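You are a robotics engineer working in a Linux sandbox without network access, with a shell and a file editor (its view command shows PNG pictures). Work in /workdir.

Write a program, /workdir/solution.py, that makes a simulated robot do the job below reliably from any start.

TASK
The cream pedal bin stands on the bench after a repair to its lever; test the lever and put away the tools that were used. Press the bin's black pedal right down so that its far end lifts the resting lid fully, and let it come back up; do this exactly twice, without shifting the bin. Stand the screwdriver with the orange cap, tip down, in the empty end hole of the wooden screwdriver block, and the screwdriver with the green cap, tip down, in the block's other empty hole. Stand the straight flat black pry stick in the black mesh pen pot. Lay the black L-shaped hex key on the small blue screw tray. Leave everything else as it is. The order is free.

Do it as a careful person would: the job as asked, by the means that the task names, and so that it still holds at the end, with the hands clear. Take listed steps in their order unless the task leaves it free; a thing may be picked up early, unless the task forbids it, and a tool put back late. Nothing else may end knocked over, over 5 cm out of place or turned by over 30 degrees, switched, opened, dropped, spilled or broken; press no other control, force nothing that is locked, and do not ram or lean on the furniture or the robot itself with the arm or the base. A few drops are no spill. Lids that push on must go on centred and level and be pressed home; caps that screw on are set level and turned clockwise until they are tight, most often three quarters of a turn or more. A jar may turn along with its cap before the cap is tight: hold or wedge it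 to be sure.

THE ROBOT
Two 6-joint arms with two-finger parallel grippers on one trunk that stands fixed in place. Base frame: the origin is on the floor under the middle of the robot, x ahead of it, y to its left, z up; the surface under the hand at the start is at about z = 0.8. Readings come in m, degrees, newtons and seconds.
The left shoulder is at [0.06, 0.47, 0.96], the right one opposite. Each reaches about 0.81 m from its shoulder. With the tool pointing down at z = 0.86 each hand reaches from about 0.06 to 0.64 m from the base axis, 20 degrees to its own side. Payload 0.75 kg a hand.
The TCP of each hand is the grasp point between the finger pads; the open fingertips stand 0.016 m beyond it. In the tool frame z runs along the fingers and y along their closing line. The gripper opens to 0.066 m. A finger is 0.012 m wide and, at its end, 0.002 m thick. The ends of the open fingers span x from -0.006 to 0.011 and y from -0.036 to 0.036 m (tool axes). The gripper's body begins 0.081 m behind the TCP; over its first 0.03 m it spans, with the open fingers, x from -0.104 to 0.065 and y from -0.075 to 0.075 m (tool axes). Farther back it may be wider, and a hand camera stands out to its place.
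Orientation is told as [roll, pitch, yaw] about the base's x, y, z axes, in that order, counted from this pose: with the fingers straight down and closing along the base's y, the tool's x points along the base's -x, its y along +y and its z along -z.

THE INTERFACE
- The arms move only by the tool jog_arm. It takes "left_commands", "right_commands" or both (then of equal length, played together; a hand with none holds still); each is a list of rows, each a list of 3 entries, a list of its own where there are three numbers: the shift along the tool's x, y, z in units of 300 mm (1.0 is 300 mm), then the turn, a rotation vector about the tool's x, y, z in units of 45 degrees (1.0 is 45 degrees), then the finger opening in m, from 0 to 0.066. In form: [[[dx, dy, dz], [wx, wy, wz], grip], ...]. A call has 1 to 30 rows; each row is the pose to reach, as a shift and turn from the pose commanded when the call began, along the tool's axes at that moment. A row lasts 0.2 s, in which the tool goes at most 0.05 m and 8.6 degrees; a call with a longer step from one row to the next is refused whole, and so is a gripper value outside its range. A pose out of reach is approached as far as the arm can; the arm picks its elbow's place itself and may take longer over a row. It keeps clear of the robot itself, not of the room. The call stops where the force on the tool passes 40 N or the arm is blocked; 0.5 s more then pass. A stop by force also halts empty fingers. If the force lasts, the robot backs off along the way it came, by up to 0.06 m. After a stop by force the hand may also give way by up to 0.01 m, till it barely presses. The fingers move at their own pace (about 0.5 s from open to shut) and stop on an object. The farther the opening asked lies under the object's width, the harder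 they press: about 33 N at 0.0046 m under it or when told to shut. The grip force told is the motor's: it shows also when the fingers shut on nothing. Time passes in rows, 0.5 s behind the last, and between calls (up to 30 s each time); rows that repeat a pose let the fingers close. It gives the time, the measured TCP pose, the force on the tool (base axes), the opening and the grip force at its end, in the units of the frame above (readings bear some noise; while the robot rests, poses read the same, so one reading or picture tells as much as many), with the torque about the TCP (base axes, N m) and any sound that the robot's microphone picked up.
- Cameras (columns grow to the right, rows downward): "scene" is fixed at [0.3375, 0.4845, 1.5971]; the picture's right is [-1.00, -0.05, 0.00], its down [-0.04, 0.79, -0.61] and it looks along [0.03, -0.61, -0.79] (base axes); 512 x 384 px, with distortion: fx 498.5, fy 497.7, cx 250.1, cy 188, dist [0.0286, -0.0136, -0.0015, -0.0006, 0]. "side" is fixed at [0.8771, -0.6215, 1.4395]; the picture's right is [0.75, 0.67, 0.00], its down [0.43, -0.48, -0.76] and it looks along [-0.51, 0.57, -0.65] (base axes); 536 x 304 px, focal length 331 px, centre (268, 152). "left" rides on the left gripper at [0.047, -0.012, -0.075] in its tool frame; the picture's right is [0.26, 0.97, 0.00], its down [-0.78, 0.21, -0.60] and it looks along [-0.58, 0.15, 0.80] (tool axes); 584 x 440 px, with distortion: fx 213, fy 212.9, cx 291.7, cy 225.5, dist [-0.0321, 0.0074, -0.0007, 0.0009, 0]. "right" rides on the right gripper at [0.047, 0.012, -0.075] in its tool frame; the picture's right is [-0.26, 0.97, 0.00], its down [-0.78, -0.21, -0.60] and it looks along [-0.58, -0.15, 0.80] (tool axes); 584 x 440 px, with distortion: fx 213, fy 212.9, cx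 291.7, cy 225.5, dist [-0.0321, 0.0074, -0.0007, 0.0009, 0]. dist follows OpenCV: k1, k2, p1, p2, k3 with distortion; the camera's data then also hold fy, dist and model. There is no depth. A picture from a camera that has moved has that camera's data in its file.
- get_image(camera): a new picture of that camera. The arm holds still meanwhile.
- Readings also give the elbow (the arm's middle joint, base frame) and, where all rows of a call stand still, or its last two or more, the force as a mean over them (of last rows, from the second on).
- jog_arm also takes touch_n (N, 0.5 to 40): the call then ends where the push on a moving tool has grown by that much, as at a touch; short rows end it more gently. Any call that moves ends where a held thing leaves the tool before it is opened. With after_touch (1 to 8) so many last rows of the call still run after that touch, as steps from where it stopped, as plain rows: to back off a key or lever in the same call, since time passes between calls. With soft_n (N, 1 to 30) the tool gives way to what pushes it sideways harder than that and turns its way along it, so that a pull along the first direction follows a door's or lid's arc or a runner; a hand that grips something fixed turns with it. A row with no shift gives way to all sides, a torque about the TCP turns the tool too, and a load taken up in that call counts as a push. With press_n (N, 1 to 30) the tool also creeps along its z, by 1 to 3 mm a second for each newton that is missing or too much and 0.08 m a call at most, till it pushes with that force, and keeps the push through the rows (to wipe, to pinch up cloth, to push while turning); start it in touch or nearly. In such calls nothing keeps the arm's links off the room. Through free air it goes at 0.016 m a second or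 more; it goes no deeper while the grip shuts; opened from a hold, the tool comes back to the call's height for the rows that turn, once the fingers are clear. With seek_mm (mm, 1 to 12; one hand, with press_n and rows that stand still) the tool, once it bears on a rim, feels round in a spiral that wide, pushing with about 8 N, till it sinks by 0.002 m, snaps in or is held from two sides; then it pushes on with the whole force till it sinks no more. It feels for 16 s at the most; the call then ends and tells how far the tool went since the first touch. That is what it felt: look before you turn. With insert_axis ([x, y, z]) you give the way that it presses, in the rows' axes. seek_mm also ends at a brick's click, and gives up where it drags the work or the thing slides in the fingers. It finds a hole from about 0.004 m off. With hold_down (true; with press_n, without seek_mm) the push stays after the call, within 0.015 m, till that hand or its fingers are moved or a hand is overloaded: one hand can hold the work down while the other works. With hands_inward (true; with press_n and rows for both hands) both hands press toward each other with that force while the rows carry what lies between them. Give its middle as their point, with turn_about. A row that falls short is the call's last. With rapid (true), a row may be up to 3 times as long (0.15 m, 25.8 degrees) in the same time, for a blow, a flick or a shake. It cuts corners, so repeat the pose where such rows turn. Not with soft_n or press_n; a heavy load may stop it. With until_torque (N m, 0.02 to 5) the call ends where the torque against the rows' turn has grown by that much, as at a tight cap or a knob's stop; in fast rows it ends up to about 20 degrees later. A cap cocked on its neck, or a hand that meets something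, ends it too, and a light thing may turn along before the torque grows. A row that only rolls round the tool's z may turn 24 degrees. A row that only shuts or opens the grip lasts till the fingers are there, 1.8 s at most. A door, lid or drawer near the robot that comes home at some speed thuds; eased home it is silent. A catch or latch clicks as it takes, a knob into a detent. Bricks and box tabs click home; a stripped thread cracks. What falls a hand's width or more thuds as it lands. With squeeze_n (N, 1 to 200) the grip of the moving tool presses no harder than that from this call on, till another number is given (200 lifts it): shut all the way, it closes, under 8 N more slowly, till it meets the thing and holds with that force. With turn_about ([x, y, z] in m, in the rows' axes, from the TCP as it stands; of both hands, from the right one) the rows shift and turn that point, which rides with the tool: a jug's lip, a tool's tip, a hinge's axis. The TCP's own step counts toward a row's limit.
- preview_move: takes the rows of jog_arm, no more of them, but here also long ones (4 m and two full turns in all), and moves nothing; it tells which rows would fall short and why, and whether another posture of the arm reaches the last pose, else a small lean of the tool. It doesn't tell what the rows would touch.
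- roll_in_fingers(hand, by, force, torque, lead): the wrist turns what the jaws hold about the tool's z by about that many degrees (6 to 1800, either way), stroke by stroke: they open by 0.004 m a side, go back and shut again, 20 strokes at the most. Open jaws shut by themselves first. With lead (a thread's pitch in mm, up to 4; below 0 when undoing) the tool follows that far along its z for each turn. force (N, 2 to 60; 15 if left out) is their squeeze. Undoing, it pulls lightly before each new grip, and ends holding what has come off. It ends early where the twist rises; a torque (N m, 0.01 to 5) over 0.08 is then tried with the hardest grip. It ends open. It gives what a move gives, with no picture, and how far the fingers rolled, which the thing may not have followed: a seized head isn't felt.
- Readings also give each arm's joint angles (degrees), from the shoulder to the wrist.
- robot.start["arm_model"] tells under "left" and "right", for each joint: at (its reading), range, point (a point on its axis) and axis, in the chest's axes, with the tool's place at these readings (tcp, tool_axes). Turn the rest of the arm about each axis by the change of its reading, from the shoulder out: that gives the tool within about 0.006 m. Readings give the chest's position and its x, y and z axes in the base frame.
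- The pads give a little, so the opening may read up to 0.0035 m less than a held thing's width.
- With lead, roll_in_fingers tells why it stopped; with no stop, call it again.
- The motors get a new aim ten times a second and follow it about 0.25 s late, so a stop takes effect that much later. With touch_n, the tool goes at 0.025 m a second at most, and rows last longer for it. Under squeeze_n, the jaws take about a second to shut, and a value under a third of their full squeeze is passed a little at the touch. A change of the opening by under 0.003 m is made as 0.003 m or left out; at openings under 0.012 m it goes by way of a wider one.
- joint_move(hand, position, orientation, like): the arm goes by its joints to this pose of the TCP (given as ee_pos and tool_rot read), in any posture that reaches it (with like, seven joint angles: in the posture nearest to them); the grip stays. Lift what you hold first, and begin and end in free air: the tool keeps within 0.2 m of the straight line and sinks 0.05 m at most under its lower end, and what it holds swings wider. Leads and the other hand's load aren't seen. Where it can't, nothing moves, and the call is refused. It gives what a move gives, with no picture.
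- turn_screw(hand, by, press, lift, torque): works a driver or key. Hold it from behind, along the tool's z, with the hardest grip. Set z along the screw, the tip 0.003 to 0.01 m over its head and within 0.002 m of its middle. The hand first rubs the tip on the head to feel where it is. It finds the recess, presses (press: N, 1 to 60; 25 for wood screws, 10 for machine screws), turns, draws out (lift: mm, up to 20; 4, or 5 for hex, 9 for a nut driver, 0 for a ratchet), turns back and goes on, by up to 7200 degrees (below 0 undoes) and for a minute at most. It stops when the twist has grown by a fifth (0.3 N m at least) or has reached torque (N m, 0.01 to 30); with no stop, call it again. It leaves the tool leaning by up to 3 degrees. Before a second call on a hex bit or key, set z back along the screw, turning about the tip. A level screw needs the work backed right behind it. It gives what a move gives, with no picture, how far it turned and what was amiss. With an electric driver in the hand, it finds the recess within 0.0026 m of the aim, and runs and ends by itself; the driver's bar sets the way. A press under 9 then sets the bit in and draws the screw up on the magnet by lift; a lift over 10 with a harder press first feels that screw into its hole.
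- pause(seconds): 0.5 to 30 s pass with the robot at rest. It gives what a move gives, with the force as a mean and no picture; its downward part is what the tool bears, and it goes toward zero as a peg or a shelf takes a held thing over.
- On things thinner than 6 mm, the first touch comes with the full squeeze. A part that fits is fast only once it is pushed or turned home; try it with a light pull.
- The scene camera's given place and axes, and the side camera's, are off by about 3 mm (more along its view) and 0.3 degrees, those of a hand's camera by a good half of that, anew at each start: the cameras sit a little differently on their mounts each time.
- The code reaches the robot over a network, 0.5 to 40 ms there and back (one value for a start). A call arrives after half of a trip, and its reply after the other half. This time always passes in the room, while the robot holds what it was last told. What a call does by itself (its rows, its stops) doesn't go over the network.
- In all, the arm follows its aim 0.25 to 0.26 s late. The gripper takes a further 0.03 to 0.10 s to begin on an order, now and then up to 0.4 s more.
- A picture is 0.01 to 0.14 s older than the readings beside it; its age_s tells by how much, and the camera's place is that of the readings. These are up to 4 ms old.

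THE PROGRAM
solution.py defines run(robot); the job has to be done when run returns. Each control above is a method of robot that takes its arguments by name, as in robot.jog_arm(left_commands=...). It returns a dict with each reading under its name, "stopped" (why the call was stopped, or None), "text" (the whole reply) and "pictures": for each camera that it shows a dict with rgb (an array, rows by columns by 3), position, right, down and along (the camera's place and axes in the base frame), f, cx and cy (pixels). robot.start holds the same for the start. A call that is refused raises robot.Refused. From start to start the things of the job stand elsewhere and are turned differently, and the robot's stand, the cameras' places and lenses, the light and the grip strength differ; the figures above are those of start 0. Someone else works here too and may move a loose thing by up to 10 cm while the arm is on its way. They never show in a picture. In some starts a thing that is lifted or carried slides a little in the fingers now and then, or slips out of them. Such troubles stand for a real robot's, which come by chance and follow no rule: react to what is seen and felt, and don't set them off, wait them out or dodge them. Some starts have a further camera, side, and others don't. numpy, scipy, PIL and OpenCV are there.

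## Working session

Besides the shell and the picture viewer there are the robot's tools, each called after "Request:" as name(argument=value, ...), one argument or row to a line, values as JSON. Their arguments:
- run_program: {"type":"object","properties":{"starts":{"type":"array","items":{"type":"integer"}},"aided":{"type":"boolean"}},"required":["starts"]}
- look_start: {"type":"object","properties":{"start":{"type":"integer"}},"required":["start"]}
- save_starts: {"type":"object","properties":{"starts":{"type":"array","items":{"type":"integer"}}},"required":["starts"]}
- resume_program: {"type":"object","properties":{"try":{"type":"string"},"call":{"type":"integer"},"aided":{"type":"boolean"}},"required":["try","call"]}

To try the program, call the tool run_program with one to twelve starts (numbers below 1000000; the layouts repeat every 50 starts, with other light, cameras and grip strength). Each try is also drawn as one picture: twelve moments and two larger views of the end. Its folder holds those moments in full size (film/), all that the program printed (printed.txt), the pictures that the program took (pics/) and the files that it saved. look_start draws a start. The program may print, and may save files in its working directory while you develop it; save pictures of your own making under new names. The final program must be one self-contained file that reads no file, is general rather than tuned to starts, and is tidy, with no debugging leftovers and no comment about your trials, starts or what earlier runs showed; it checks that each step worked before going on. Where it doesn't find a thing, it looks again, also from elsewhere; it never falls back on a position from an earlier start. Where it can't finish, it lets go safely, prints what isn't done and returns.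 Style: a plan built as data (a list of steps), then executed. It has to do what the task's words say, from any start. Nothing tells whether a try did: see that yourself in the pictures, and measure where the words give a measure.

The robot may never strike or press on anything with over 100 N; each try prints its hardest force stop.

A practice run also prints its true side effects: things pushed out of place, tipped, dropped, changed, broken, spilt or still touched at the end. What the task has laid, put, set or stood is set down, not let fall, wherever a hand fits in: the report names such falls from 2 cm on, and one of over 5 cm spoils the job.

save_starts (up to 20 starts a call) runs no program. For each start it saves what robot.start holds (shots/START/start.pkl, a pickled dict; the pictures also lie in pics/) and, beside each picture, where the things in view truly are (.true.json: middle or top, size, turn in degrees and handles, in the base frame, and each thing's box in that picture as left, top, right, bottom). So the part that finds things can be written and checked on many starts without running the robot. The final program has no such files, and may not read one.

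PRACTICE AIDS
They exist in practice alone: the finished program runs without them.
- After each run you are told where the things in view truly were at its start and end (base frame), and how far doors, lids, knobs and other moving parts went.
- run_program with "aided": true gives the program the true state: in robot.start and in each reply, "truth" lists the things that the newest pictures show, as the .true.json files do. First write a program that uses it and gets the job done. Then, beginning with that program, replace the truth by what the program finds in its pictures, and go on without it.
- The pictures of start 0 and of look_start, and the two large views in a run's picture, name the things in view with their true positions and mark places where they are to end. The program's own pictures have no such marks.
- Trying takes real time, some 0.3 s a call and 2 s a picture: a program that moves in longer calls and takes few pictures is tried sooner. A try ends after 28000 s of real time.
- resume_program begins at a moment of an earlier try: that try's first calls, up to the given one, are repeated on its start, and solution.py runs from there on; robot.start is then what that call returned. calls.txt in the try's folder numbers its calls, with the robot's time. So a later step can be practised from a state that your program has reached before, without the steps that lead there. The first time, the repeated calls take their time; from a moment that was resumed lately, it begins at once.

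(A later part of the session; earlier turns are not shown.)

Request:
run_program(
  starts=[106,108,112,115],
)

```text
start 106: the program ran to its end; ended at 465 s after 364 calls; force stops 0; side effects: none; picture: runs/011_start106/film.png
truly, at the start (base frame, m): star driver middle [0.353, 0.02, 0.807], turned -90.0 degrees; orange driver's hole top [0.56, -0.046, 0.805], turned -90.0 degrees; five point driver middle [0.373, -0.1, 0.807], turned -90.0 degrees; green driver's hole top [0.56, -0.082, 0.805], turned -90.0 degrees; nylon pry stick middle [0.28, 0.039, 0.802], turned -90.0 degrees; pen pot middle [0.372, 0.206, 0.849], turned -107.0 degrees; hex key middle [0.421, -0.193, 0.802], turned 83.0 degrees; screw tray middle [0.307, -0.343, 0.804], turned 26.0 degrees; pedal middle [0.519, 0.129, 0.839], turned to -0.0 degrees (shut 0.0, open 6.0); battery link middle [0.327, -0.307, 0.804], turned 33.0 degrees; flat driver middle [0.561, -0.154, 0.872], turned -90.0 degrees; cross driver middle [0.561, -0.118, 0.872], turned -90.0 degrees; driver block middle [0.56, -0.1, 0.821], turned -90.0 degrees; pedal bin lid middle [0.659, 0.18, 1.163], turned to -0.0 degrees (shut 0.0, open 94.0); pedal bin middle [0.66, 0.18, 0.972], turned -70.0 degrees
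truly, at the end (base frame, m): star driver middle [0.557, -0.046, 0.872], turned 86.0 degrees; orange driver's hole top [0.559, -0.046, 0.805], turned -90.0 degrees; five point driver middle [0.561, -0.082, 0.872], turned -44.0 degrees; green driver's hole top [0.559, -0.082, 0.805], turned -90.0 degrees; nylon pry stick middle [0.378, 0.199, 0.862], turned 176.0 degrees; pen pot middle [0.372, 0.206, 0.849], turned -107.0 degrees; hex key middle [0.322, -0.381, 0.805], turned -174.0 degrees; screw tray middle [0.306, -0.347, 0.804], turned 25.0 degrees; pedal middle [0.519, 0.128, 0.839], turned to -0.0 degrees (shut 0.0, open 6.0); battery link middle [0.326, -0.31, 0.804], turned 33.0 degrees; fault note middle [0.45, 0.45, 0.8], turned -90.0 degrees; index card middle [0.59, 0.465, 0.801], turned 0.0 degrees
truly, parts that move: pedal turns from 0 (shut) to 6 (open) degrees: -0 at the start, -0 to 6.5 on the way, -0 at the end; pedal bin lid turns from 0 (shut) to 94 (open) degrees: -0 at the start, -0 to 11.9 on the way, -0 at the end; laptop lid turns from 0 (shut) to 125 (open) degrees: -0 at the start, -0 to -0 on the way, -0 at the end; glue drying box power key slides from 0 (shut) to 2 (open) mm: -0 at the start, -0 to -0 on the way, -0 at the end
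n 0.2/0.9/0 pry  0.2/1.0/0 ?pen -0.84
   [322] left scre 0.3/0.8/1 bloc 0.5/0.9/0 blue 0.7/1.0/0 yell 0.7/1.0/0 oran 0.9/1.0/0 gree 0.9/1.0/0 bin 0.2/0.9/0 pry  0.2/1.0/0 hex  0.8/1.0/1 ?pen -0.84
   doubt 9.8 True False
   [324] right pen  0.8/1.0/1 bin 0.3/0.9/0 pry  0.8/1.0/0 ?pen +0.96
   doubt 1.8 True True
      settle [ 1.1  1.  -2.8] [-0.36 -0.41  0.04 -0.08 -0.01 -0.36]
   [328] left scre 0.2/0.7/2 bloc 0.5/1.0/3 blue 0.7/1.0/2 yell 0.8/0.9/0 oran 0.9/1.0/0 gree 0.9/1.0/0 bin 0.2/0.9/0 pry  0.2/1.0/0 hex  0.7/1.0/0
   miss [   0.7    1.6 -126.7]
      low [-0.  -0.2 -3.6] trail 1.4 [-1.8 -2.8  5.9]
      low [-0.1  0.3 -9.1] trail 0.9 [-1.3 -2.9  6.2]
      low [ -0.1   0.3 -14.2] trail 0.8 [-0.4 -2.   5.4]
      low [  0.7   0.1 -19. ] trail 1.0 [-1.8 -3.4  6.5]
      low [  0.9   0.2 -23.9] trail 1.1 [ 0.  -2.2  6.7]
      low [  0.7   0.8 -28.7] trail 1.3 [-0.3 -1.8  6.5]
      low [  0.8   1.2 -33.5] trail 1.5 [ 0.3 -2.3  6. ]
      low [  0.9   1.1 -38.8] trail 1.2 [ 0.3 -2.4  6.6]
      low [  1.5   0.3 -43.2] trail 1.8 [-0.1 -2.   6.5]
      low [  1.4   1.1 -48.7] trail 1.3 [ 0.4 -2.1  5.9]
      low [  1.7   1.4 -53.7] trail 1.3 [ 1.  -0.9  6.1]
      low [  2.2   0.4 -58.7] trail 1.3 [ 0.5 -2.1  6.7]
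      low [  2.3   0.7 -63.3] trail 1.7 [ 1.3 -2.8  5.8]
      low [  1.4   0.3 -68.2] trail 1.8 [ 0.6 -3.6  6.4]
      low [  1.5   0.4 -73.3] trail 1.7 [ 0.9 -3.1  5.8]
      low [  1.3   0.4 -78.8] trail 1.2 [ 0.4 -1.6  5.6]
      low [  0.8   0.2 -84.8] trail 0.2 [ 0.4 -0.1  5.1]
      low [  1.2  -0.6 -89. ] trail 1.0 [ 1.8 -1.8  6.4]
      low [  1.4  -0.8 -93.7] trail 1.3 [ 1.2 -2.9  5.6]
      low [  0.7  -0.2 -99. ] trail 1.0 [ 1.8 -2.1  5.9]
      low [   0.9   -0.4 -104.1] trail 0.9 [ 1.7 -2.4  6.2]
      low [   1.3   -0.9 -109.6] trail 0.4 [ 2.3 -1.6  6.6]
      low [   1.5   -1.3 -114.4] trail 0.6 [ 2.6 -2.3  6.5]
      low [   1.6   -1.4 -119.7] trail 0.3 [ 2.  -1.8  5. ]
      low [   1.6   -1.5 -124.2] trail 0.8 [ 2.5 -2.   5.6]
      low [   3.1   -1.7 -126.1] trail 3.9 [ 1.9 -0.4  7.1]
      low [   4.7   -2.5 -126.7] trail 8.3 [ 2.1 -2.1 11.9]
   [357] left bloc 0.8/0.9/0 blue 0.4/1.0/1 yell 0.2/1.0/0 oran 0.8/1.0/1 gree 0.6/1.0/0 bin 0.4/1.0/0 pry  0.1/0.9/0
   rest [-2.6  1.7 -0.4] first -0.1
   [361] left bloc 0.8/1.0/1 blue 0.6/1.0/0 yell 0.4/1.0/0 oran 0.8/1.0/0 gree 0.8/1.0/0 pen  0.6/1.0/1 bin 0.3/1.0/0 pry  0.5/0.7/0!! pry  0.5/0.7/0
   after True [ 0.0157 -0.0054  0.0733] [0.23 0.02 0.97]
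== take the hands clear

start 108: the program ran to its end; ended at 867 s after 681 calls; force stops 0; side effects: none; picture: runs/011_start108/film.png
truly, at the start (base frame, m): star driver middle [0.353, -0.03, 0.807], turned -90.0 degrees; orange driver's hole top [0.56, -0.096, 0.805], turned -90.0 degrees; five point driver middle [0.373, -0.15, 0.807], turned -90.0 degrees; green driver's hole top [0.56, -0.132, 0.805], turned -90.0 degrees; nylon pry stick middle [0.274, 0.07, 0.802], turned 110.0 degrees; pen pot middle [0.374, 0.097, 0.849], turned -19.0 degrees; hex key middle [0.338, -0.191, 0.802], turned -1.0 degrees; screw tray middle [0.362, -0.412, 0.804], turned 111.0 degrees; pedal middle [0.519, 0.079, 0.839], turned to -0.0 degrees (shut 0.0, open 6.0); cross driver middle [0.561, -0.168, 0.872], turned -90.0 degrees; flat driver middle [0.561, -0.204, 0.872], turned -90.0 degrees; battery link middle [0.327, -0.389, 0.804], turned 119.0 degrees; driver block middle [0.56, -0.15, 0.821], turned -90.0 degrees; pedal bin lid middle [0.659, 0.13, 1.163], turned to -0.0 degrees (shut 0.0, open 94.0); pedal bin middle [0.66, 0.13, 0.972], turned -70.0 degrees
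truly, at the end (base frame, m): star driver middle [0.562, -0.094, 0.872], turned 91.0 degrees; orange driver's hole top [0.565, -0.092, 0.805], turned -90.0 degrees; five point driver middle [0.56, -0.13, 0.872], turned 112.0 degrees; green driver's hole top [0.564, -0.128, 0.805], turned -90.0 degrees; nylon pry stick middle [0.372, 0.089, 0.863], turned -119.0 degrees; pen pot middle [0.374, 0.097, 0.849], turned -19.0 degrees; hex key middle [0.373, -0.404, 0.805], turned 91.0 degrees; screw tray middle [0.362, -0.411, 0.804], turned 111.0 degrees; pedal middle [0.52, 0.081, 0.839], turned to -0.0 degrees (shut 0.0, open 6.0); battery link middle [0.328, -0.388, 0.804], turned 118.0 degrees; fault note middle [0.45, 0.4, 0.8], turned -90.0 degrees
truly, parts that move: pedal turns from 0 (shut) to 6 (open) degrees: -0 at the start, -0 to 6.5 on the way, -0 at the end; pedal bin lid turns from 0 (shut) to 94 (open) degrees: -0 at the start, -0 to 13.6 on the way, -0 at the end; laptop lid turns from 0 (shut) to 125 (open) degrees: -0 at the start, -0 to -0 on the way, -0 at the end; glue drying box power key slides from 0 (shut) to 2 (open) mm: -0 at the start, -0 to -0 on the way, -0 at the end
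ll 0.8/1.0/0 oran 0.9/1.0/0 gree 0.8/1.0/0 hex  0.2/1.0/0
      settle [-2.3  0.4 -1.1] [-0.22 -0.39 -0.45 -0.01  0.36 -0.03]
      settle [0.7 0.7 0.5] [-0.15 -0.49 -0.12 -0.26  0.14 -0.01]
      low [-1.3 -1.2 -4.8] trail -1.8 [-3.  -4.4  4.1]
      low [-1.2 -0.7 -7.4] trail -1.4 [-2.5 -4.4  4.9]
      low [-0.3  0.2 -9.1] trail -0.1 [0.7 1.6 5.1]
      low [ -0.4   0.4 -11.5] trail 0.5 [0.8 2.2 6. ]
      low [ -0.3   0.7 -14.9] trail 0.1 [1.6 2.4 5.6]
      low [ -0.2   0.6 -16.8] trail 1.2 [1.9 1.7 8.8]
      low [ -0.    0.8 -16.8] trail 4.2 [ 0.6  1.6 13.6]
   grip 0.0128 height 0.7
   [641] right scre 0.3/1.0/0 blue 0.4/1.0/0 yell 0.6/1.0/0 gree 0.7/1.0/0 hex  0.3/1.0/0
   spot cost 0.57
   [644] right bloc 0.1/1.0/0 blue 0.6/1.0/0 yell 0.1/0.8/0 gree 0.7/1.0/0
   [646] right bloc 0.2/1.0/0 gree 0.7/1.0/1
   doubt 1.5 True True
   [648] left bloc 0.8/1.0/0 blue 0.4/1.0/0 yell 0.3/1.0/0 oran 0.8/1.0/0 gree 0.6/1.0/1 bin 0.2/1.0/0
   doubt 0.9 True True
      settle [-1.3 -1.2 -4.3] [-0.06 -0.21 -0.36  0.35 -0.23 -0.24]
      settle [-0.6  0.3 -0.3] [-0.15 -0.23 -0.38  0.24 -0.32 -0.17]
   [654] right bloc 0.1/1.0/0 blue 0.1/1.0/0 yell 0.2/1.0/0 gree 0.7/1.0/0
   miss [  0.1   0.4 -49.2]
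      low [-0.4 -0.1 -2.6] trail 0.4 [3.2 1.2 5.6]
      low [-0.9 -0.  -6.8] trail -0.8 [0.5 0.  5. ]
      low [-0.7  0.1 -9.4] trail -0.4 [ 1.4 -0.5  4.7]
      low [ -0.7   0.2 -12. ] trail 0.0 [ 1.3 -0.6  5.8]
      low [ -0.6   0.3 -14.6] trail 0.4 [2.6 1.4 5.2]
      low [ -0.9   0.7 -18.4] trail -0.4 [1.4 1.2 5.5]
      low [ -1.1   0.4 -21.6] trail -0.6 [ 0.  -0.5  4.4]
      low [ -0.9   0.6 -24.5] trail -0.5 [1.7 0.2 5.6]
      low [ -0.8   0.9 -27.1] trail -0.1 [0.7 0.4 5.3]
      low [ -0.7   0.6 -29.8] trail 0.2 [ 1.  -0.7  5. ]
      low [ -0.8   0.5 -33.1] trail -0.1 [0.8 0.1 5.8]
      low [ -1.1   0.9 -36.8] trail -0.8 [1.9 0.1 4.4]
      low [ -0.7   1.1 -39.6] trail -0.6 [1.7 0.6 4.7]
      low [ -0.9   1.  -42.9] trail -0.9 [-0.2 -0.3  5.7]
      low [ -1.2   1.1 -46. ] trail -1.0 [-0.3 -0.2  5.2]
      low [ -0.8   1.  -48. ] trail -0.0 [ 0.  -0.7  5.6]
      low [ -0.1   1.2 -48. ] trail 3.0 [-1.4 -1.3  7.3]
      low [  0.7   1.4 -47.9] trail 6.1 [-0.9 -0.7  9.3]
   [674] right blue 0.7/1.0/0 yell 0.3/1.0/0 oran 0.6/1.0/0 gree 0.7/1.0/0
   rest [-0.2 -0.8 -1.2] first 1.2
   [678] right bloc 0.5/1.0/0 blue 0.8/1.0/0 yell 0.5/1.0/0 oran 0.8/1.0/0 gree 0.9/0.9/6
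   after True [-0.0143 -0.0055  0.1322] [-0.03  0.05 -1.  ]
== take the hands clear

start 112: the program ran to its end; ended at 935 s after 715 calls; force stops 1, the hardest at 46 N; side effects: none; picture: runs/011_start112/film.png
truly, at the start (base frame, m): star driver middle [0.352, -0.03, 0.807], turned -90.0 degrees; orange driver's hole top [0.56, -0.096, 0.805], turned -90.0 degrees; five point driver middle [0.372, -0.15, 0.807], turned -90.0 degrees; green driver's hole top [0.56, -0.132, 0.805], turned -90.0 degrees; nylon pry stick middle [0.366, -0.093, 0.802], turned -6.0 degrees; pen pot middle [0.341, 0.042, 0.849], turned -161.0 degrees; hex key middle [0.272, -0.332, 0.802], turned -96.0 degrees; screw tray middle [0.44, -0.332, 0.804], turned -27.0 degrees; pedal middle [0.519, 0.079, 0.839], turned to -0.0 degrees (shut 0.0, open 6.0); flat driver middle [0.561, -0.204, 0.872], turned -90.0 degrees; cross driver middle [0.561, -0.168, 0.872], turned -90.0 degrees; battery link middle [0.481, -0.326, 0.804], turned -19.0 degrees; driver block middle [0.56, -0.15, 0.821], turned -90.0 degrees; pedal bin lid middle [0.659, 0.13, 1.163], turned to -0.0 degrees (shut 0.0, open 94.0); laptop middle [0.663, -0.45, 0.813], turned -90.0 degrees; pedal bin middle [0.66, 0.13, 0.972], turned -70.0 degrees
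truly, at the end (base frame, m): star driver middle [0.548, -0.094, 0.872], turned 102.0 degrees; orange driver's hole top [0.551, -0.095, 0.805], turned -86.0 degrees; five point driver middle [0.552, -0.131, 0.872], turned 94.0 degrees; green driver's hole top [0.554, -0.131, 0.805], turned -86.0 degrees; nylon pry stick middle [0.349, 0.043, 0.863], turned 26.0 degrees; pen pot middle [0.341, 0.042, 0.849], turned -161.0 degrees; hex key middle [0.437, -0.345, 0.805], turned -47.0 degrees; screw tray middle [0.437, -0.335, 0.804], turned -27.0 degrees; pedal middle [0.52, 0.077, 0.839], turned to -0.0 degrees (shut 0.0, open 6.0); fault note middle [0.45, 0.4, 0.8], turned -90.0 degrees; battery link middle [0.479, -0.328, 0.804], turned -19.0 degrees
truly, parts that move: pedal turns from 0 (shut) to 6 (open) degrees: -0 at the start, -0 to 6.5 on the way, -0 at the end; pedal bin lid turns from 0 (shut) to 94 (open) degrees: -0 at the start, -0 to 5.4 on the way, -0 at the end; laptop lid turns from 0 (shut) to 125 (open) degrees: -0 at the start, -0 to -0 on the way, -0 at the end
      stir [0.6 0.1 0. ] [-11.4 -10.8  11.1]
      stir [1.3 0.2 0.1] [-0.8 -3.3  9.3]
      stir [1.7 0.  0.1] [3.4 6.8 7.7]
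      stir [ 2.9  0.2 -0.1] [-11.7 -12.2  10.2]
      stir [ 3.1  0.2 -0.1] [13.1 12.2  5. ]
      stir [ 3.4  0.  -0.2] [-4.3  0.5  6.1]
      stir [ 3.2 -0.2 -0.1] [-4.4 -9.8  9.3]
      stir [ 2.8 -0.3 -0. ] [12.2 13.1  4.9]
      stir [ 3.1 -0.  -0.1] [-12.3 -10.6   9.2]
      stir [ 2.8 -0.1 -0.1] [12.6  9.2  4.7]
      stir [ 4.  -0.2 -0.3] [3.6 8.5 5.7]
      stir [ 3.8 -0.3 -0.2] [ -9.6 -12.4   9.9]
   [674] right blue 0.6/1.0/0 yell 0.6/1.0/0 oran 0.4/1.0/0 gree 0.6/1.0/1 ?scre-0.84
   rest [ 2.1 -0.6 -8.1] first 8.2
   spot cost 0.49
   [677] right bloc 0.2/1.0/1 blue 0.4/1.0/0 gree 0.6/1.0/0 ?scre-0.84
   [679] right bloc 0.1/0.9/1 gree 0.6/1.0/0 ?scre-0.84
   doubt 1.4 True True
   [682] left scre 0.8/0.9/3 bloc 0.6/1.0/4 oran 0.8/1.0/7 gree 0.5/1.0/8 pen  0.2/0.8/0 pry  0.2/0.8/0 hex  0.9/0.8/8 ?scre+0.84
   doubt 1.1 True True
      settle [-3.5 -1.4 -5.2] [-0.13 -0.17 -0.52  0.53 -0.25 -0.57]
      settle [-0.2  0.6  0.1] [-0.3  -0.25 -0.4   0.19 -0.49 -0.25]
   [689] right bloc 0.1/0.9/0 yell 0.2/1.0/2 gree 0.6/1.0/0 ?scre-0.84
   miss [  0.2   0.9 -48.7]
      low [-0.7  0.3 -2.6] trail 0.4 [4.4 1.8 5.8]
      low [-0.9  0.6 -5.8] trail 0.2 [4.  2.6 5.9]
      low [-1.   0.7 -8.5] trail 0.5 [4.9 2.4 6.2]
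      low [ -0.9   1.1 -11.3] trail 0.7 [3.8 3.  5.9]
      low [ -0.8   0.7 -15.2] trail -0.2 [4.  2.1 6.2]
      low [ -0.9   0.8 -17.1] trail 0.9 [3.3 2.8 4.4]
      low [ -2.3   1.4 -19.7] trail 1.3 [3.8 3.3 5.5]
      low [ -2.9   1.6 -22.9] trail 1.1 [2.9 3.3 6.3]
      low [ -2.8   1.2 -26.1] trail 0.9 [2.7 3.6 5.8]
      low [ -3.    0.9 -29.2] trail 0.8 [3.4 2.7 5.6]
      low [ -3.1   0.6 -34.3] trail -1.3 [-1.  -0.7  6.1]
      low [ -3.1   0.6 -37. ] trail -1.0 [-0.5 -0.1  5.3]
      low [ -3.2   0.6 -40.3] trail -1.3 [ 0.1 -0.1  5.8]
      low [ -2.4   0.7 -40.7] trail 1.3 [-1.6 -1.5  7.1]
      low [ -2.8   0.1 -46. ] trail -1.0 [-0.8 -0.7  5.4]
      low [ -2.7   0.6 -47.8] trail 0.2 [-5.8 -3.4  6.7]
      low [ -1.9   0.9 -47.7] trail 3.3 [-3.3 -2.9  8.6]
   [708] right blue 0.6/1.0/0 yell 0.7/1.0/1 oran 0.4/1.0/0!! oran 0.4/1.0/0 gree 0.6/1.0/0 bin 0.2/0.8/0 ?scre-0.84
   rest [ 1.6 -0.1 -1.5] first 1.0
   [712] right bloc 0.4/1.0/2 blue 0.8/1.0/1 yell 0.6/1.0/0 oran 0.8/1.0/2 gree 0.9/1.0/1 bin 0.1/1.0/0 ?scre-0.84
   after True [-0.0179 -0.0052  0.1345] [-0.    0.03 -1.  ]
== take the hands clear

start 115: the program ran to its end; ended at 573 s after 470 calls; force stops 0; side effects: none; picture: runs/011_start115/film.png
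truly, at the start (base frame, m): star driver middle [0.403, 0.17, 0.807], turned -90.0 degrees; orange driver's hole top [0.61, 0.104, 0.805], turned -90.0 degrees; five point driver middle [0.423, 0.05, 0.807], turned -90.0 degrees; green driver's hole top [0.61, 0.068, 0.805], turned -90.0 degrees; nylon pry stick middle [0.398, 0.102, 0.802], turned 174.0 degrees; pen pot middle [0.435, 0.291, 0.849], turned -61.0 degrees; hex key middle [0.356, -0.09, 0.802], turned 52.0 degrees; screw tray middle [0.435, -0.265, 0.804], turned 41.0 degrees; pedal middle [0.569, 0.279, 0.839], turned to -0.0 degrees (shut 0.0, open 6.0); battery link middle [0.445, -0.225, 0.804], turned 49.0 degrees; pedal bin lid middle [0.709, 0.33, 1.163], turned to -0.0 degrees (shut 0.0, open 94.0); cross driver middle [0.611, 0.032, 0.872], turned -90.0 degrees; flat driver middle [0.611, -0.004, 0.872], turned -90.0 degrees; driver block middle [0.61, 0.05, 0.821], turned -90.0 degrees; pedal bin middle [0.71, 0.33, 0.972], turned -70.0 degrees
truly, at the end (base frame, m): star driver middle [0.613, 0.107, 0.872], turned 73.0 degrees; orange driver's hole top [0.612, 0.106, 0.805], turned -90.0 degrees; five point driver middle [0.61, 0.072, 0.872], turned 27.0 degrees; green driver's hole top [0.612, 0.07, 0.805], turned -90.0 degrees; nylon pry stick middle [0.44, 0.298, 0.863], turned 69.0 degrees; pen pot middle [0.435, 0.291, 0.849], turned -61.0 degrees; hex key middle [0.448, -0.274, 0.805], turned 20.0 degrees; screw tray middle [0.436, -0.269, 0.804], turned 41.0 degrees; pedal middle [0.569, 0.279, 0.839], turned to -0.0 degrees (shut 0.0, open 6.0); fault note middle [0.5, 0.6, 0.8], turned -90.0 degrees; battery link middle [0.446, -0.228, 0.804], turned 49.0 degrees
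truly, parts that move: pedal turns from 0 (shut) to 6 (open) degrees: -0 at the start, -0 to 6.5 on the way, -0 at the end; pedal bin lid turns from 0 (shut) to 94 (open) degrees: -0 at the start, -0 to 18 on the way, -0 at the end; laptop lid turns from 0 (shut) to 125 (open) degrees: -0 at the start, -0 to -0 on the way, -0 at the end
.2] trail 0.8 [ 1.4 -2.4  5.6]
      low [ 0.2  0.8 -7.8] trail 1.2 [ 1.5 -4.2  5.7]
      low [  0.1   0.8 -12.2] trail -0.2 [-0.2 -0.7  5.9]
      low [  0.8   0.4 -15.1] trail -0.1 [ 1.  -2.3  6.3]
      low [  1.    0.2 -16.8] trail 1.2 [ 0.2 -2.4 10.6]
      low [  1.1   0.  -17. ] trail 4.0 [-0.2 -2.8 15.2]
   grip 0.0048 height -0.5
   [421] left pry  0.2/1.0/0
   spot cost 0.35
   [424] left pen  0.2/0.8/0 pry  0.1/0.0/0!!
   [426] left pry  0.2/0.1/0!!
   doubt 10.3 False True
   [429] right pen  0.7/1.0/1 bin 0.3/1.0/0 pry  0.9/1.0/1
   doubt 2.8 True True
      settle [-1.   1.8 -2.6] [-0.17 -0.25 -0.2   0.03 -0.07  0.17]
   [434] left pry  0.2/0.0/0!!
   miss [  -1.     1.8 -125.6]
      low [ 0.2 -0.7 -4.8] trail 0.2 [ 0.7 -1.5  5.8]
      low [ 0.3 -0.4 -9.4] trail 0.6 [-0.5 -2.1  5.9]
      low [  0.8  -0.2 -14.7] trail 0.3 [ 0.8 -2.1  5.6]
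      low [  0.4  -0.  -18.9] trail 1.1 [ 1.1 -2.6  6.4]
      low [  1.1  -0.1 -24. ] trail 1.0 [ 0.2 -3.4  4.8]
      low [  1.1  -0.1 -29.6] trail 0.4 [ 2.  -2.7  6.4]
      low [  1.2   0.4 -34.2] trail 0.8 [ 0.9 -2.5  6.5]
      low [  0.8   0.8 -39.4] trail 0.6 [ 0.9 -1.6  6.1]
      low [  0.7   1.2 -44.4] trail 0.6 [ 0.6 -2.5  5.5]
      low [  1.3   0.4 -50.3] trail -0.3 [ 0.7 -1.9  5.8]
      low [  1.3   0.9 -54.4] trail 0.6 [ 2.2 -2.5  6.3]
      low [  0.9   1.2 -59.3] trail 0.7 [ 1.4 -1.5  5.1]
      low [ -0.1   1.6 -63.6] trail 1.4 [ 1.5 -1.7  6.2]
      low [  0.2   1.3 -69.9] trail 0.1 [ 2.4 -1.7  5.7]
      low [  0.7   0.6 -73.5] trail 1.5 [ 1.  -1.6  5.4]
      low [  0.8   1.  -79.7] trail 0.3 [ 0.8 -1.9  5.7]
      low [ -0.3   0.8 -85.5] trail -0.5 [-2.   1.   4.5]
      low [ -0.2   0.7 -90.2] trail -0.2 [ 1.5 -2.7  5.4]
      low [  0.2   0.7 -94.2] trail 0.8 [ 0.5 -1.6  5.3]
      low [  0.1   0.8 -99.7] trail 0.3 [ 1.2 -2.6  5.4]
      low [   0.5    0.2 -104.6] trail 0.4 [ 0.9 -2.8  5.5]
      low [   0.7    0.5 -110.2] trail -0.2 [ 1.3 -3.   5.9]
      low [   0.2    0.8 -115.9] trail -0.9 [ 1.2 -3.5  5.6]
      low [   0.3    1.2 -120. ] trail -0.0 [ 1.8 -1.9  5.5]
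      low [   0.4    1.  -125. ] trail 0.0 [ 0.4 -0.8  5.3]
      low [   1.6    1.6 -125.4] trail 4.6 [ 1.2 -2.8 10.1]
      low [   3.7    2.7 -126. ] trail 9.0 [ 1.9 -1.9 15. ]
   [463] left bin 0.2/0.9/0 pry  0.2/0.0/0!!
   rest [-4.1 -1.4  0.4] first -0.4
   [467] left pen  0.6/1.0/0 bin 0.2/0.9/0 pry  0.7/1.0/3!! pry  0.7/1.0/3
   after True [0.006  0.0092 0.0681] [ 0.02 -0.15 -0.99]
== take the hands clear
```

```bash
cd /workdir; for r in 106 108 112 115; do echo "=== $r"; grep -v -E "      (low|settle|stir)|^   \[" runs/011_start$r/printed.txt | cut -c1-220; done; ls runs/011_start112/pics | head -60
```

```text
=== 106
== look over the bench
== press the pedal the first time
   press cost 1.34 left [ 0.5   0.   -0.87] [0.87 0.   0.5 ] [-0.006 -0.028  0.044]
== press the pedal the second time
   press cost 1.35 left [ 0.5   0.   -0.87] [0.87 0.   0.5 ] [-0.006 -0.028  0.044]
== lay the hex key on the screw tray
   grasp cost 0.01 right [-0. -0. -1.] [ 1. -0. -0.] [0.008 0.    0.014]
   grip 0.0048 height 1.9
   clutter {1: np.int64(90), -1: np.int64(10)}
   spot cost 0.00
   doubt 4.3 False True
   doubt 0.7 True True
   miss [ -1.2  -0.2 -31.8]
   rest [-0.6 -1.5 -0.2] first 0.0
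   after True [ 0.0044 -0.0232  0.006 ] [-0.94  0.33 -0.  ]
== stand the green screwdriver in the inner hole
   grasp cost 0.30 right [ 0.5  -0.   -0.87] [-0.87 -0.   -0.5 ] [0.028 0.    0.012]
   grasp cost 2.09 right [ 0.31  0.   -0.95] [-0.95  0.   -0.31] [ 0.043 -0.     0.011]
   grip 0.0126 height -0.4
   spot cost 0.37
   doubt 2.2 True True
   doubt 1.4 True True
   doubt 1.0 True True
   miss [  0.1   0.3 -49.3]
   rest [-0.2  0.3 -0.7] first 9.0
   after True [-0.0188  0.0023  0.1339] [ 0.01 -0.02 -1.  ]
== stand the orange screwdriver in the end hole
   grasp cost 0.53 right [ 0.5  -0.   -0.87] [-0.87 -0.   -0.5 ] [0.028 0.    0.012]
   grip 0.0126 height -0.5
   spot cost 0.42
   doubt 2.0 True True
   doubt 1.1 True True
   miss [  0.2  -0.6 -48.4]
   rest [-0.1  0.2 -1.9] first 1.9
   after True [-0.0552 -0.0053  0.1345] [ 0.02  0.04 -1.  ]
== stand the pry stick in the pen pot
   grasp cost 0.48 left [-0.21 -0.   -0.98] [ 0.98 -0.   -0.21] [0.046 0.    0.016]
   grip 0.0048 height -0.1
   spot cost 0.35
   doubt 9.8 True False
   doubt 1.8 True True
   miss [   0.7    1.6 -126.7]
   rest [-2.6  1.7 -0.4] first -0.1
   after True [ 0.0157 -0.0054  0.0733] [0.23 0.02 0.97]
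== take the hands clear
=== 108
== look over the bench
== press the pedal the first time
   press cost 2.17 right [ 0.49  0.41 -0.77] [-0.59 -0.49 -0.64] [-0.006 -0.028  0.044]
== press the pedal the second time
   press cost 2.16 right [ 0.49  0.41 -0.77] [-0.59 -0.49 -0.64] [-0.006 -0.028  0.044]
== lay the hex key on the screw tray
   grasp cost 0.01 right [ 0. -0. -1.] [-1. -0. -0.] [0.016 0.    0.014]
   grasp cost 0.00 right [ 0.  0. -1.] [-1.  0. -0.] [ 0.016 -0.     0.014]
   grip 0.0046 height 0.5
   STOP clock: 158.6
left_ee_pos: [0.2557, 0.4735, 1.1048]
left_tool_rot: [1.3, 1.0, -0.4]
left_ft_force: [0.6, 0.0, 0.2]
left_moment: [0.0, 0.01, 0.04]
left_gripper_width: 0.0661
left_grip_force: 0.2
left_joint angles: [0.2, -29.5, 0.0, 109.1, -1.3, 101.4, -0.5]
left_elbow: [-0.036, 0.4699, 1.2499]
right_ee_pos: [0.352, -0.2723, 0.8373]
right_tool_rot: [0.2, 0.1, 13.7]
right_ft_force: [-0.2, 0.9, -0.4]
right_moment: [0.01, -0.16, 0.03]
right_gripper_width: 0.0
right_grip_force: 24.7
right_joint angles: [33.9, 13.8, 0.0, 118.0, 0.4, 48.3, 20.0]
right_elbow: [0.167, -0.398, 1.237]
right joints allow a 
Trouble while trying to lay the hex key on the screw tray: the right arm stopped: stopped in row 5 (right hand): the held thing left the tool; the commanded pose is now the measured one.
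== stand the green screwdriver in the inner hole
   grasp cost 0.24 right [ 0.5   0.   -0.87] [-0.87  0.   -0.5 ] [ 0.028 -0.     0.011]
   grip 0.0128 height 0.9
   spot cost 0.22
   doubt 1.3 True True
   doubt 1.2 True True
   miss [  0.3  -0.3 -49.1]
   rest [-1.8 -1.8 -7.5] first 7.9
   spot cost 0.23
   doubt 1.5 True True
   doubt 1.3 True True
   doubt 1.2 True True
   miss [  0.5  -0.3 -47.9]
   rest [-1.8 -3.1 -6.1] first 7.6
   spot cost 0.21
   doubt 1.3 True True
   doubt 1.1 True True
   miss [  0.7  -0.2 -47.6]
   rest [-1.7 -3.3 -7.9] first 7.1
   spot cost 0.24
   doubt 1.4 True False
   doubt 1.4 True True
   doubt 1.3 True True
   doubt 1.2 True True
   miss [  0.9  -0.2 -48.7]
   rest [  1.2  -1.2 -37.5] first 37.6
   spot cost 0.22
   doubt 1.6 True True
   doubt 1.2 True True
   miss [  0.1  -0.2 -49.2]
   rest [-0.9 -3.1 -8.8] first 7.6
   spot cost 0.18
   doubt 1.3 True True
   doubt 1.1 True True
   miss [ -0.6   0.5 -48.6]
   rest [ -0.6  -0.7 -38. ] first 37.7
Trouble while trying to stand the green screwdriver in the inner hole: the green driver could not be set down in its place.
== stand the orange screwdriver in the end hole
   grasp cost 0.14 right [ 0.5   0.   -0.87] [-0.87  0.   -0.5 ] [ 0.028 -0.     0.011]
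   grip 0.0125 height 1.1
   spot cost 0.00
   doubt 1.6 True True
   doubt 1.0 True True
   miss [  0.3   0.1 -49.5]
   rest [-0.9 -0.5 -1.4] first 1.5
   after True [-0.0502 -0.0044  0.1334] [-0.04  0.04 -1.  ]
== stand the pry stick in the pen pot
   grasp cost 0.82 left [ 0.21  0.   -0.98] [-0.98  0.   -0.21] [-0.046 -0.     0.016]
   grip 0.0049 height -0.9
   spot cost 0.36
   doubt 10.1 False False
   doubt 2.4 True True
   miss [   0.3    0.3 -126.9]
   rest [1.  3.4 2.3] first -0.4
   after True [-0.0072 -0.0154  0.0698] [ 0.09  0.2  -0.97]
== lay the hex key on the screw tray
   grasp cost 0.29 right [-0. -0. -1.] [-1.  0.  0.] [0.028 0.    0.014]
   grip 0.0049 height 0.9
   clutter {1: np.int64(0), -1: np.int64(59)}
   spot cost 0.14
   doubt 6.0 True True
   doubt 1.1 True True
   miss [ -0.1   0.4 -30.7]
   rest [-2.2 -1.1  0.9] first -1.1
   after True [0.0017 0.0267 0.0048] [-0.94  0.34 -0.  ]
== stand the green screwdriver in the inner hole
   grasp cost 0.99 right [ 0.31  0.   -0.95] [-0.95  0.   -0.31] [ 0.043 -0.     0.011]
   grip 0.0128 height 0.7
   spot cost 0.57
   doubt 1.5 True True
   doubt 0.9 True True
   miss [  0.1   0.4 -49.2]
   rest [-0.2 -0.8 -1.2] first 1.2
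   after True [-0.0143 -0.0055  0.1322] [-0.03  0.05 -1.  ]
== take the hands clear
=== 112
== look over the bench
== press the pedal the first time
   press cost 1.14 left [ 0.6  -0.22 -0.77] [-0.72  0.26 -0.64] [-0.006  0.     0.044]
== press the pedal the second time
   press cost 1.14 left [ 0.6  -0.22 -0.77] [-0.72  0.26 -0.64] [-0.006  0.     0.044]
== lay the hex key on the screw tray
   grasp cost 0.02 right [ 0.  0. -1.] [ 1. -0.  0.] [ 0.008 -0.     0.014]
   STOP clock: 147.2
left_ee_pos: [0.2537, 0.4686, 1.0992]
left_tool_rot: [-1.7, 1.4, 1.7]
left_ft_force: [3.9, -1.0, 4.6]
left_moment: [0.07, 0.23, 0.01]
left_gripper_width: 0.066
left_grip_force: 0.1
left_joint angles: [-1.3, -29.8, 0.0, 110.4, 1.8, 100.8, 0.7]
left_elbow: [-0.0369, 0.4679, 1.2501]
right_ee_pos: [0.2553, -0.3417, 0.8157]
right_tool_rot: [-0.6, 1.6, 91.8]
right_ft_force: [-3.5, -1.7, 6.1]
right_moment: [0.19, -0.13, -0.02]
right_gripper_width: 0.0192
right_grip_force: 0.9
right_joint angles: [34.8, 0.2, 0.0, 144.2, -3.0, 36.0, -54.7]
right_elbow: [0.11, -0.435, 1.26]
right joints all
Trouble while trying to lay the hex key on the screw tray: the right arm stopped: stopped in row 1 (right hand): the force on the tool passed its limit at 46 N (the readings are from after the stop); the commanded pose i
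== stand the green screwdriver in the inner hole
   grasp cost 0.24 right [ 0.5  -0.   -0.86] [-0.86 -0.   -0.5 ] [0.028 0.    0.012]
   grip 0.0126 height 2.1
   spot cost 0.17
   doubt 2.5 True True
   doubt 1.8 True True
   doubt 1.1 True True
   miss [  1.1   0.5 -48.3]
   miss [  0.4  -0.8 -47.7]
   rest [-2.2 -1.5 -6.7] first 8.0
   spot cost 0.20
   doubt 1.9 True True
   doubt 1.4 True True
   doubt 1.1 True True
   miss [  0.2  -0.3 -49.6]
   rest [-3.2 -3.8 -8.1] first 8.4
   spot cost 0.28
   doubt 2.3 True True
   doubt 1.8 True True
   doubt 1.3 True True
   doubt 1.2 True True
   miss [  0.3  -0.1 -49.3]
   rest [-1.2 -2.4 -8. ] first 7.5
   spot cost 0.37
   doubt 1.9 True True
   doubt 1.4 True True
   doubt 1.4 True True
   doubt 1.4 True True
   miss [ -0.2  -1.2 -47.2]
   rest [ -0.1  -1.7 -34.9] first 38.3
   spot cost 0.39
   doubt 1.9 True True
   doubt 1.5 True True
   doubt 1.3 True True
   doubt 1.3 True True
   miss [  0.7   0.3 -47.9]
   rest [  1.   -0.2 -34.6] first 34.8
   spot cost 0.33
   doubt 2.3 True True
   doubt 1.6 True True
   doubt 1.3 True True
   doubt 1.1 True True
   miss [  0.7   0.  -49.5]
   rest [  0.7  -0.9 -38.8] first 39.0
Trouble while trying to stand the green screwdriver in the inner hole: the green driver could not be set down in its place.
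== stand the orange screwdriver in the end hole
   grasp cost 0.94 right [ 0.51  0.21 -0.84] [-0.86  0.12 -0.49] [ 0.016 -0.004  0.014]
   grip 0.0126 height 2.0
   spot cost 0.00
   doubt 2.2 True True
   doubt 1.1 True True
   miss [ -0.4   0.  -50.6]
   rest [-0.2 -0.8 -2.3] first 2.0
   after True [-0.056  -0.0047  0.1341] [ 0.01  0.04 -1.  ]
== stand the pry stick in the pen pot
   grasp cost 0.58 right [-0.21  0.   -0.98] [ 0.98  0.   -0.21] [ 0.046 -0.     0.016]
   grip 0.0048 height 0.3
   spot cost 0.36
   doubt 9.6 True False
   doubt 1.7 True True
   miss [  -0.5   -1.  -122.5]
   rest [-2.4 -3.5  2.7] first -2.4
   after True [0.0154 0.0074 0.0704] [0.2  0.09 0.98]
== lay the hex key on the screw tray
   grasp cost 0.15 right [ 0.  0. -1.] [ 1. -0.  0.] [ 0.008 -0.     0.014]
   grip 0.0048 height 3.0
   clutter {1: np.int64(36), -1: np.int64(0)}
   spot cost 0.08
   doubt 0.5 True True
   miss [ -0.7  -0.3 -31.3]
   rest [-1.7 -0.1 -0.3] first 0.2
   after True [-0.0001 -0.0238  0.0059] [ 0.94 -0.34 -0.  ]
== stand the green screwdriver in the inner hole
   grasp cost 0.82 right [ 0.31  0.   -0.95] [-0.95  0.   -0.31] [ 0.031 -0.     0.011]
   grip 0.0126 height 1.7
   spot cost 0.64
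   doubt 1.4 True True
   doubt 0.9 True True
   miss [  0.6   0.6 -49.1]
   rest [ 2.1 -0.6 -8.1] first 8.2
   spot cost 0.49
   doubt 1.4 True True
   doubt 1.1 True True
   miss [  0.2   0.9 -48.7]
   rest [ 1.6 -0.1 -1.5] first 1.0
   after True [-0.0179 -0.0052  0.1345] [-0.    0.03 -1.  ]
== take the hands clear
=== 115
== look over the bench
== press the pedal the first time
   press cost 1.77 left [ 0.38  0.32 -0.87] [0.66 0.56 0.5 ] [-0.006 -0.028  0.044]
== press the pedal the second time
   press cost 1.76 left [ 0.38  0.32 -0.87] [0.66 0.56 0.5 ] [-0.006 -0.028  0.044]
== lay the hex key on the screw tray
   grasp cost 0.00 right [ 0.  0. -1.] [-1.  0. -0.] [ 0.016 -0.     0.014]
   grip 0.0046 height -1.9
   clutter {1: np.int64(71), -1: np.int64(0)}
   spot cost 0.00
   doubt 0.9 True True
   miss [ -0.2   0.9 -29.8]
   rest [-2.1 -0.2  0.7] first -0.7
   after True [-0.0001 -0.0266  0.0046] [ 0.94 -0.34  0.02]
== stand the green screwdriver in the inner hole
   grasp cost 0.33 left [ 0.5  -0.   -0.87] [-0.87 -0.   -0.5 ] [0.018 0.    0.011]
   grip 0.0126 height -0.3
   spot cost 0.23
   doubt 1.3 True True
   doubt 0.8 True True
   miss [ -0.3  -0.1 -48. ]
   rest [-4.7  1.5 -8. ] first 8.6
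   spot cost 0.25
   doubt 1.5 True True
   doubt 0.8 True True
   miss [ -0.1  -0.2 -49.4]
   rest [-1.2  0.8 -0.4] first 7.5
   after True [-0.0222 -0.0001  0.1333] [ 0.04  0.   -1.  ]
== stand the orange screwdriver in the end hole
   grasp cost 0.78 left [ 0.31 -0.   -0.95] [-0.95 -0.   -0.31] [0.031 0.    0.011]
   grip 0.0124 height -0.3
   spot cost 0.74
   doubt 1.2 True True
   miss [ -0.4  -0.1 -49. ]
   rest [-2.8 -1.9 -7.9] first 8.3
   spot cost 0.53
   doubt 1.1 True True
   miss [ -0.3   1.7 -50.5]
   miss [ -1.    1.1 -51.5]
   miss [ -0.    0.8 -50.4]
   rest [ 0.3 -1.2 -1.2] first 1.7
   after True [-0.0551 -0.0005  0.1346] [-0.  0. -1.]
== stand the pry stick in the pen pot
   grasp cost 0.46 left [ 0.21 -0.   -0.98] [-0.98 -0.   -0.21] [-0.046  0.     0.016]
   grip 0.0048 height -0.5
   spot cost 0.35
   doubt 10.3 False True
   doubt 2.8 True True
   miss [  -1.     1.8 -125.6]
   rest [-4.1 -1.4  0.4] first -0.4
   after True [0.006  0.0092 0.0681] [ 0.02 -0.15 -0.99]
== take the hands clear
000_left.json
000_left.png
000_right.json
000_right.png
000_scene.json
000_scene.png
000_side.json
000_side.png
004_right.json
004_right.png
008_right.json
008_right.png
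010_right.json
010_right.png
014_left.json
014_left.png
017_left.json
017_left.png
019_left.json
019_left.png
022_left.json
022_left.png
029_left.json
029_left.png
030_scene.json
030_scene.png
031_side.json
031_side.png
057_scene.json
057_scene.png
058_side.json
058_side.png
065_left.json
065_left.png
068_left.json
068_left.png
076_left.json
076_left.png
077_scene.json
077_scene.png
078_side.json
078_side.png
105_scene.json
105_scene.png
106_side.json
106_side.png
113_left.json
113_left.png
118_right.json
118_right.png
120_right.json
120_right.png
139_right.json
139_right.png
141_right.json
141_right.png
159_right.json
159_right.png
162_right.json
162_right.png
```

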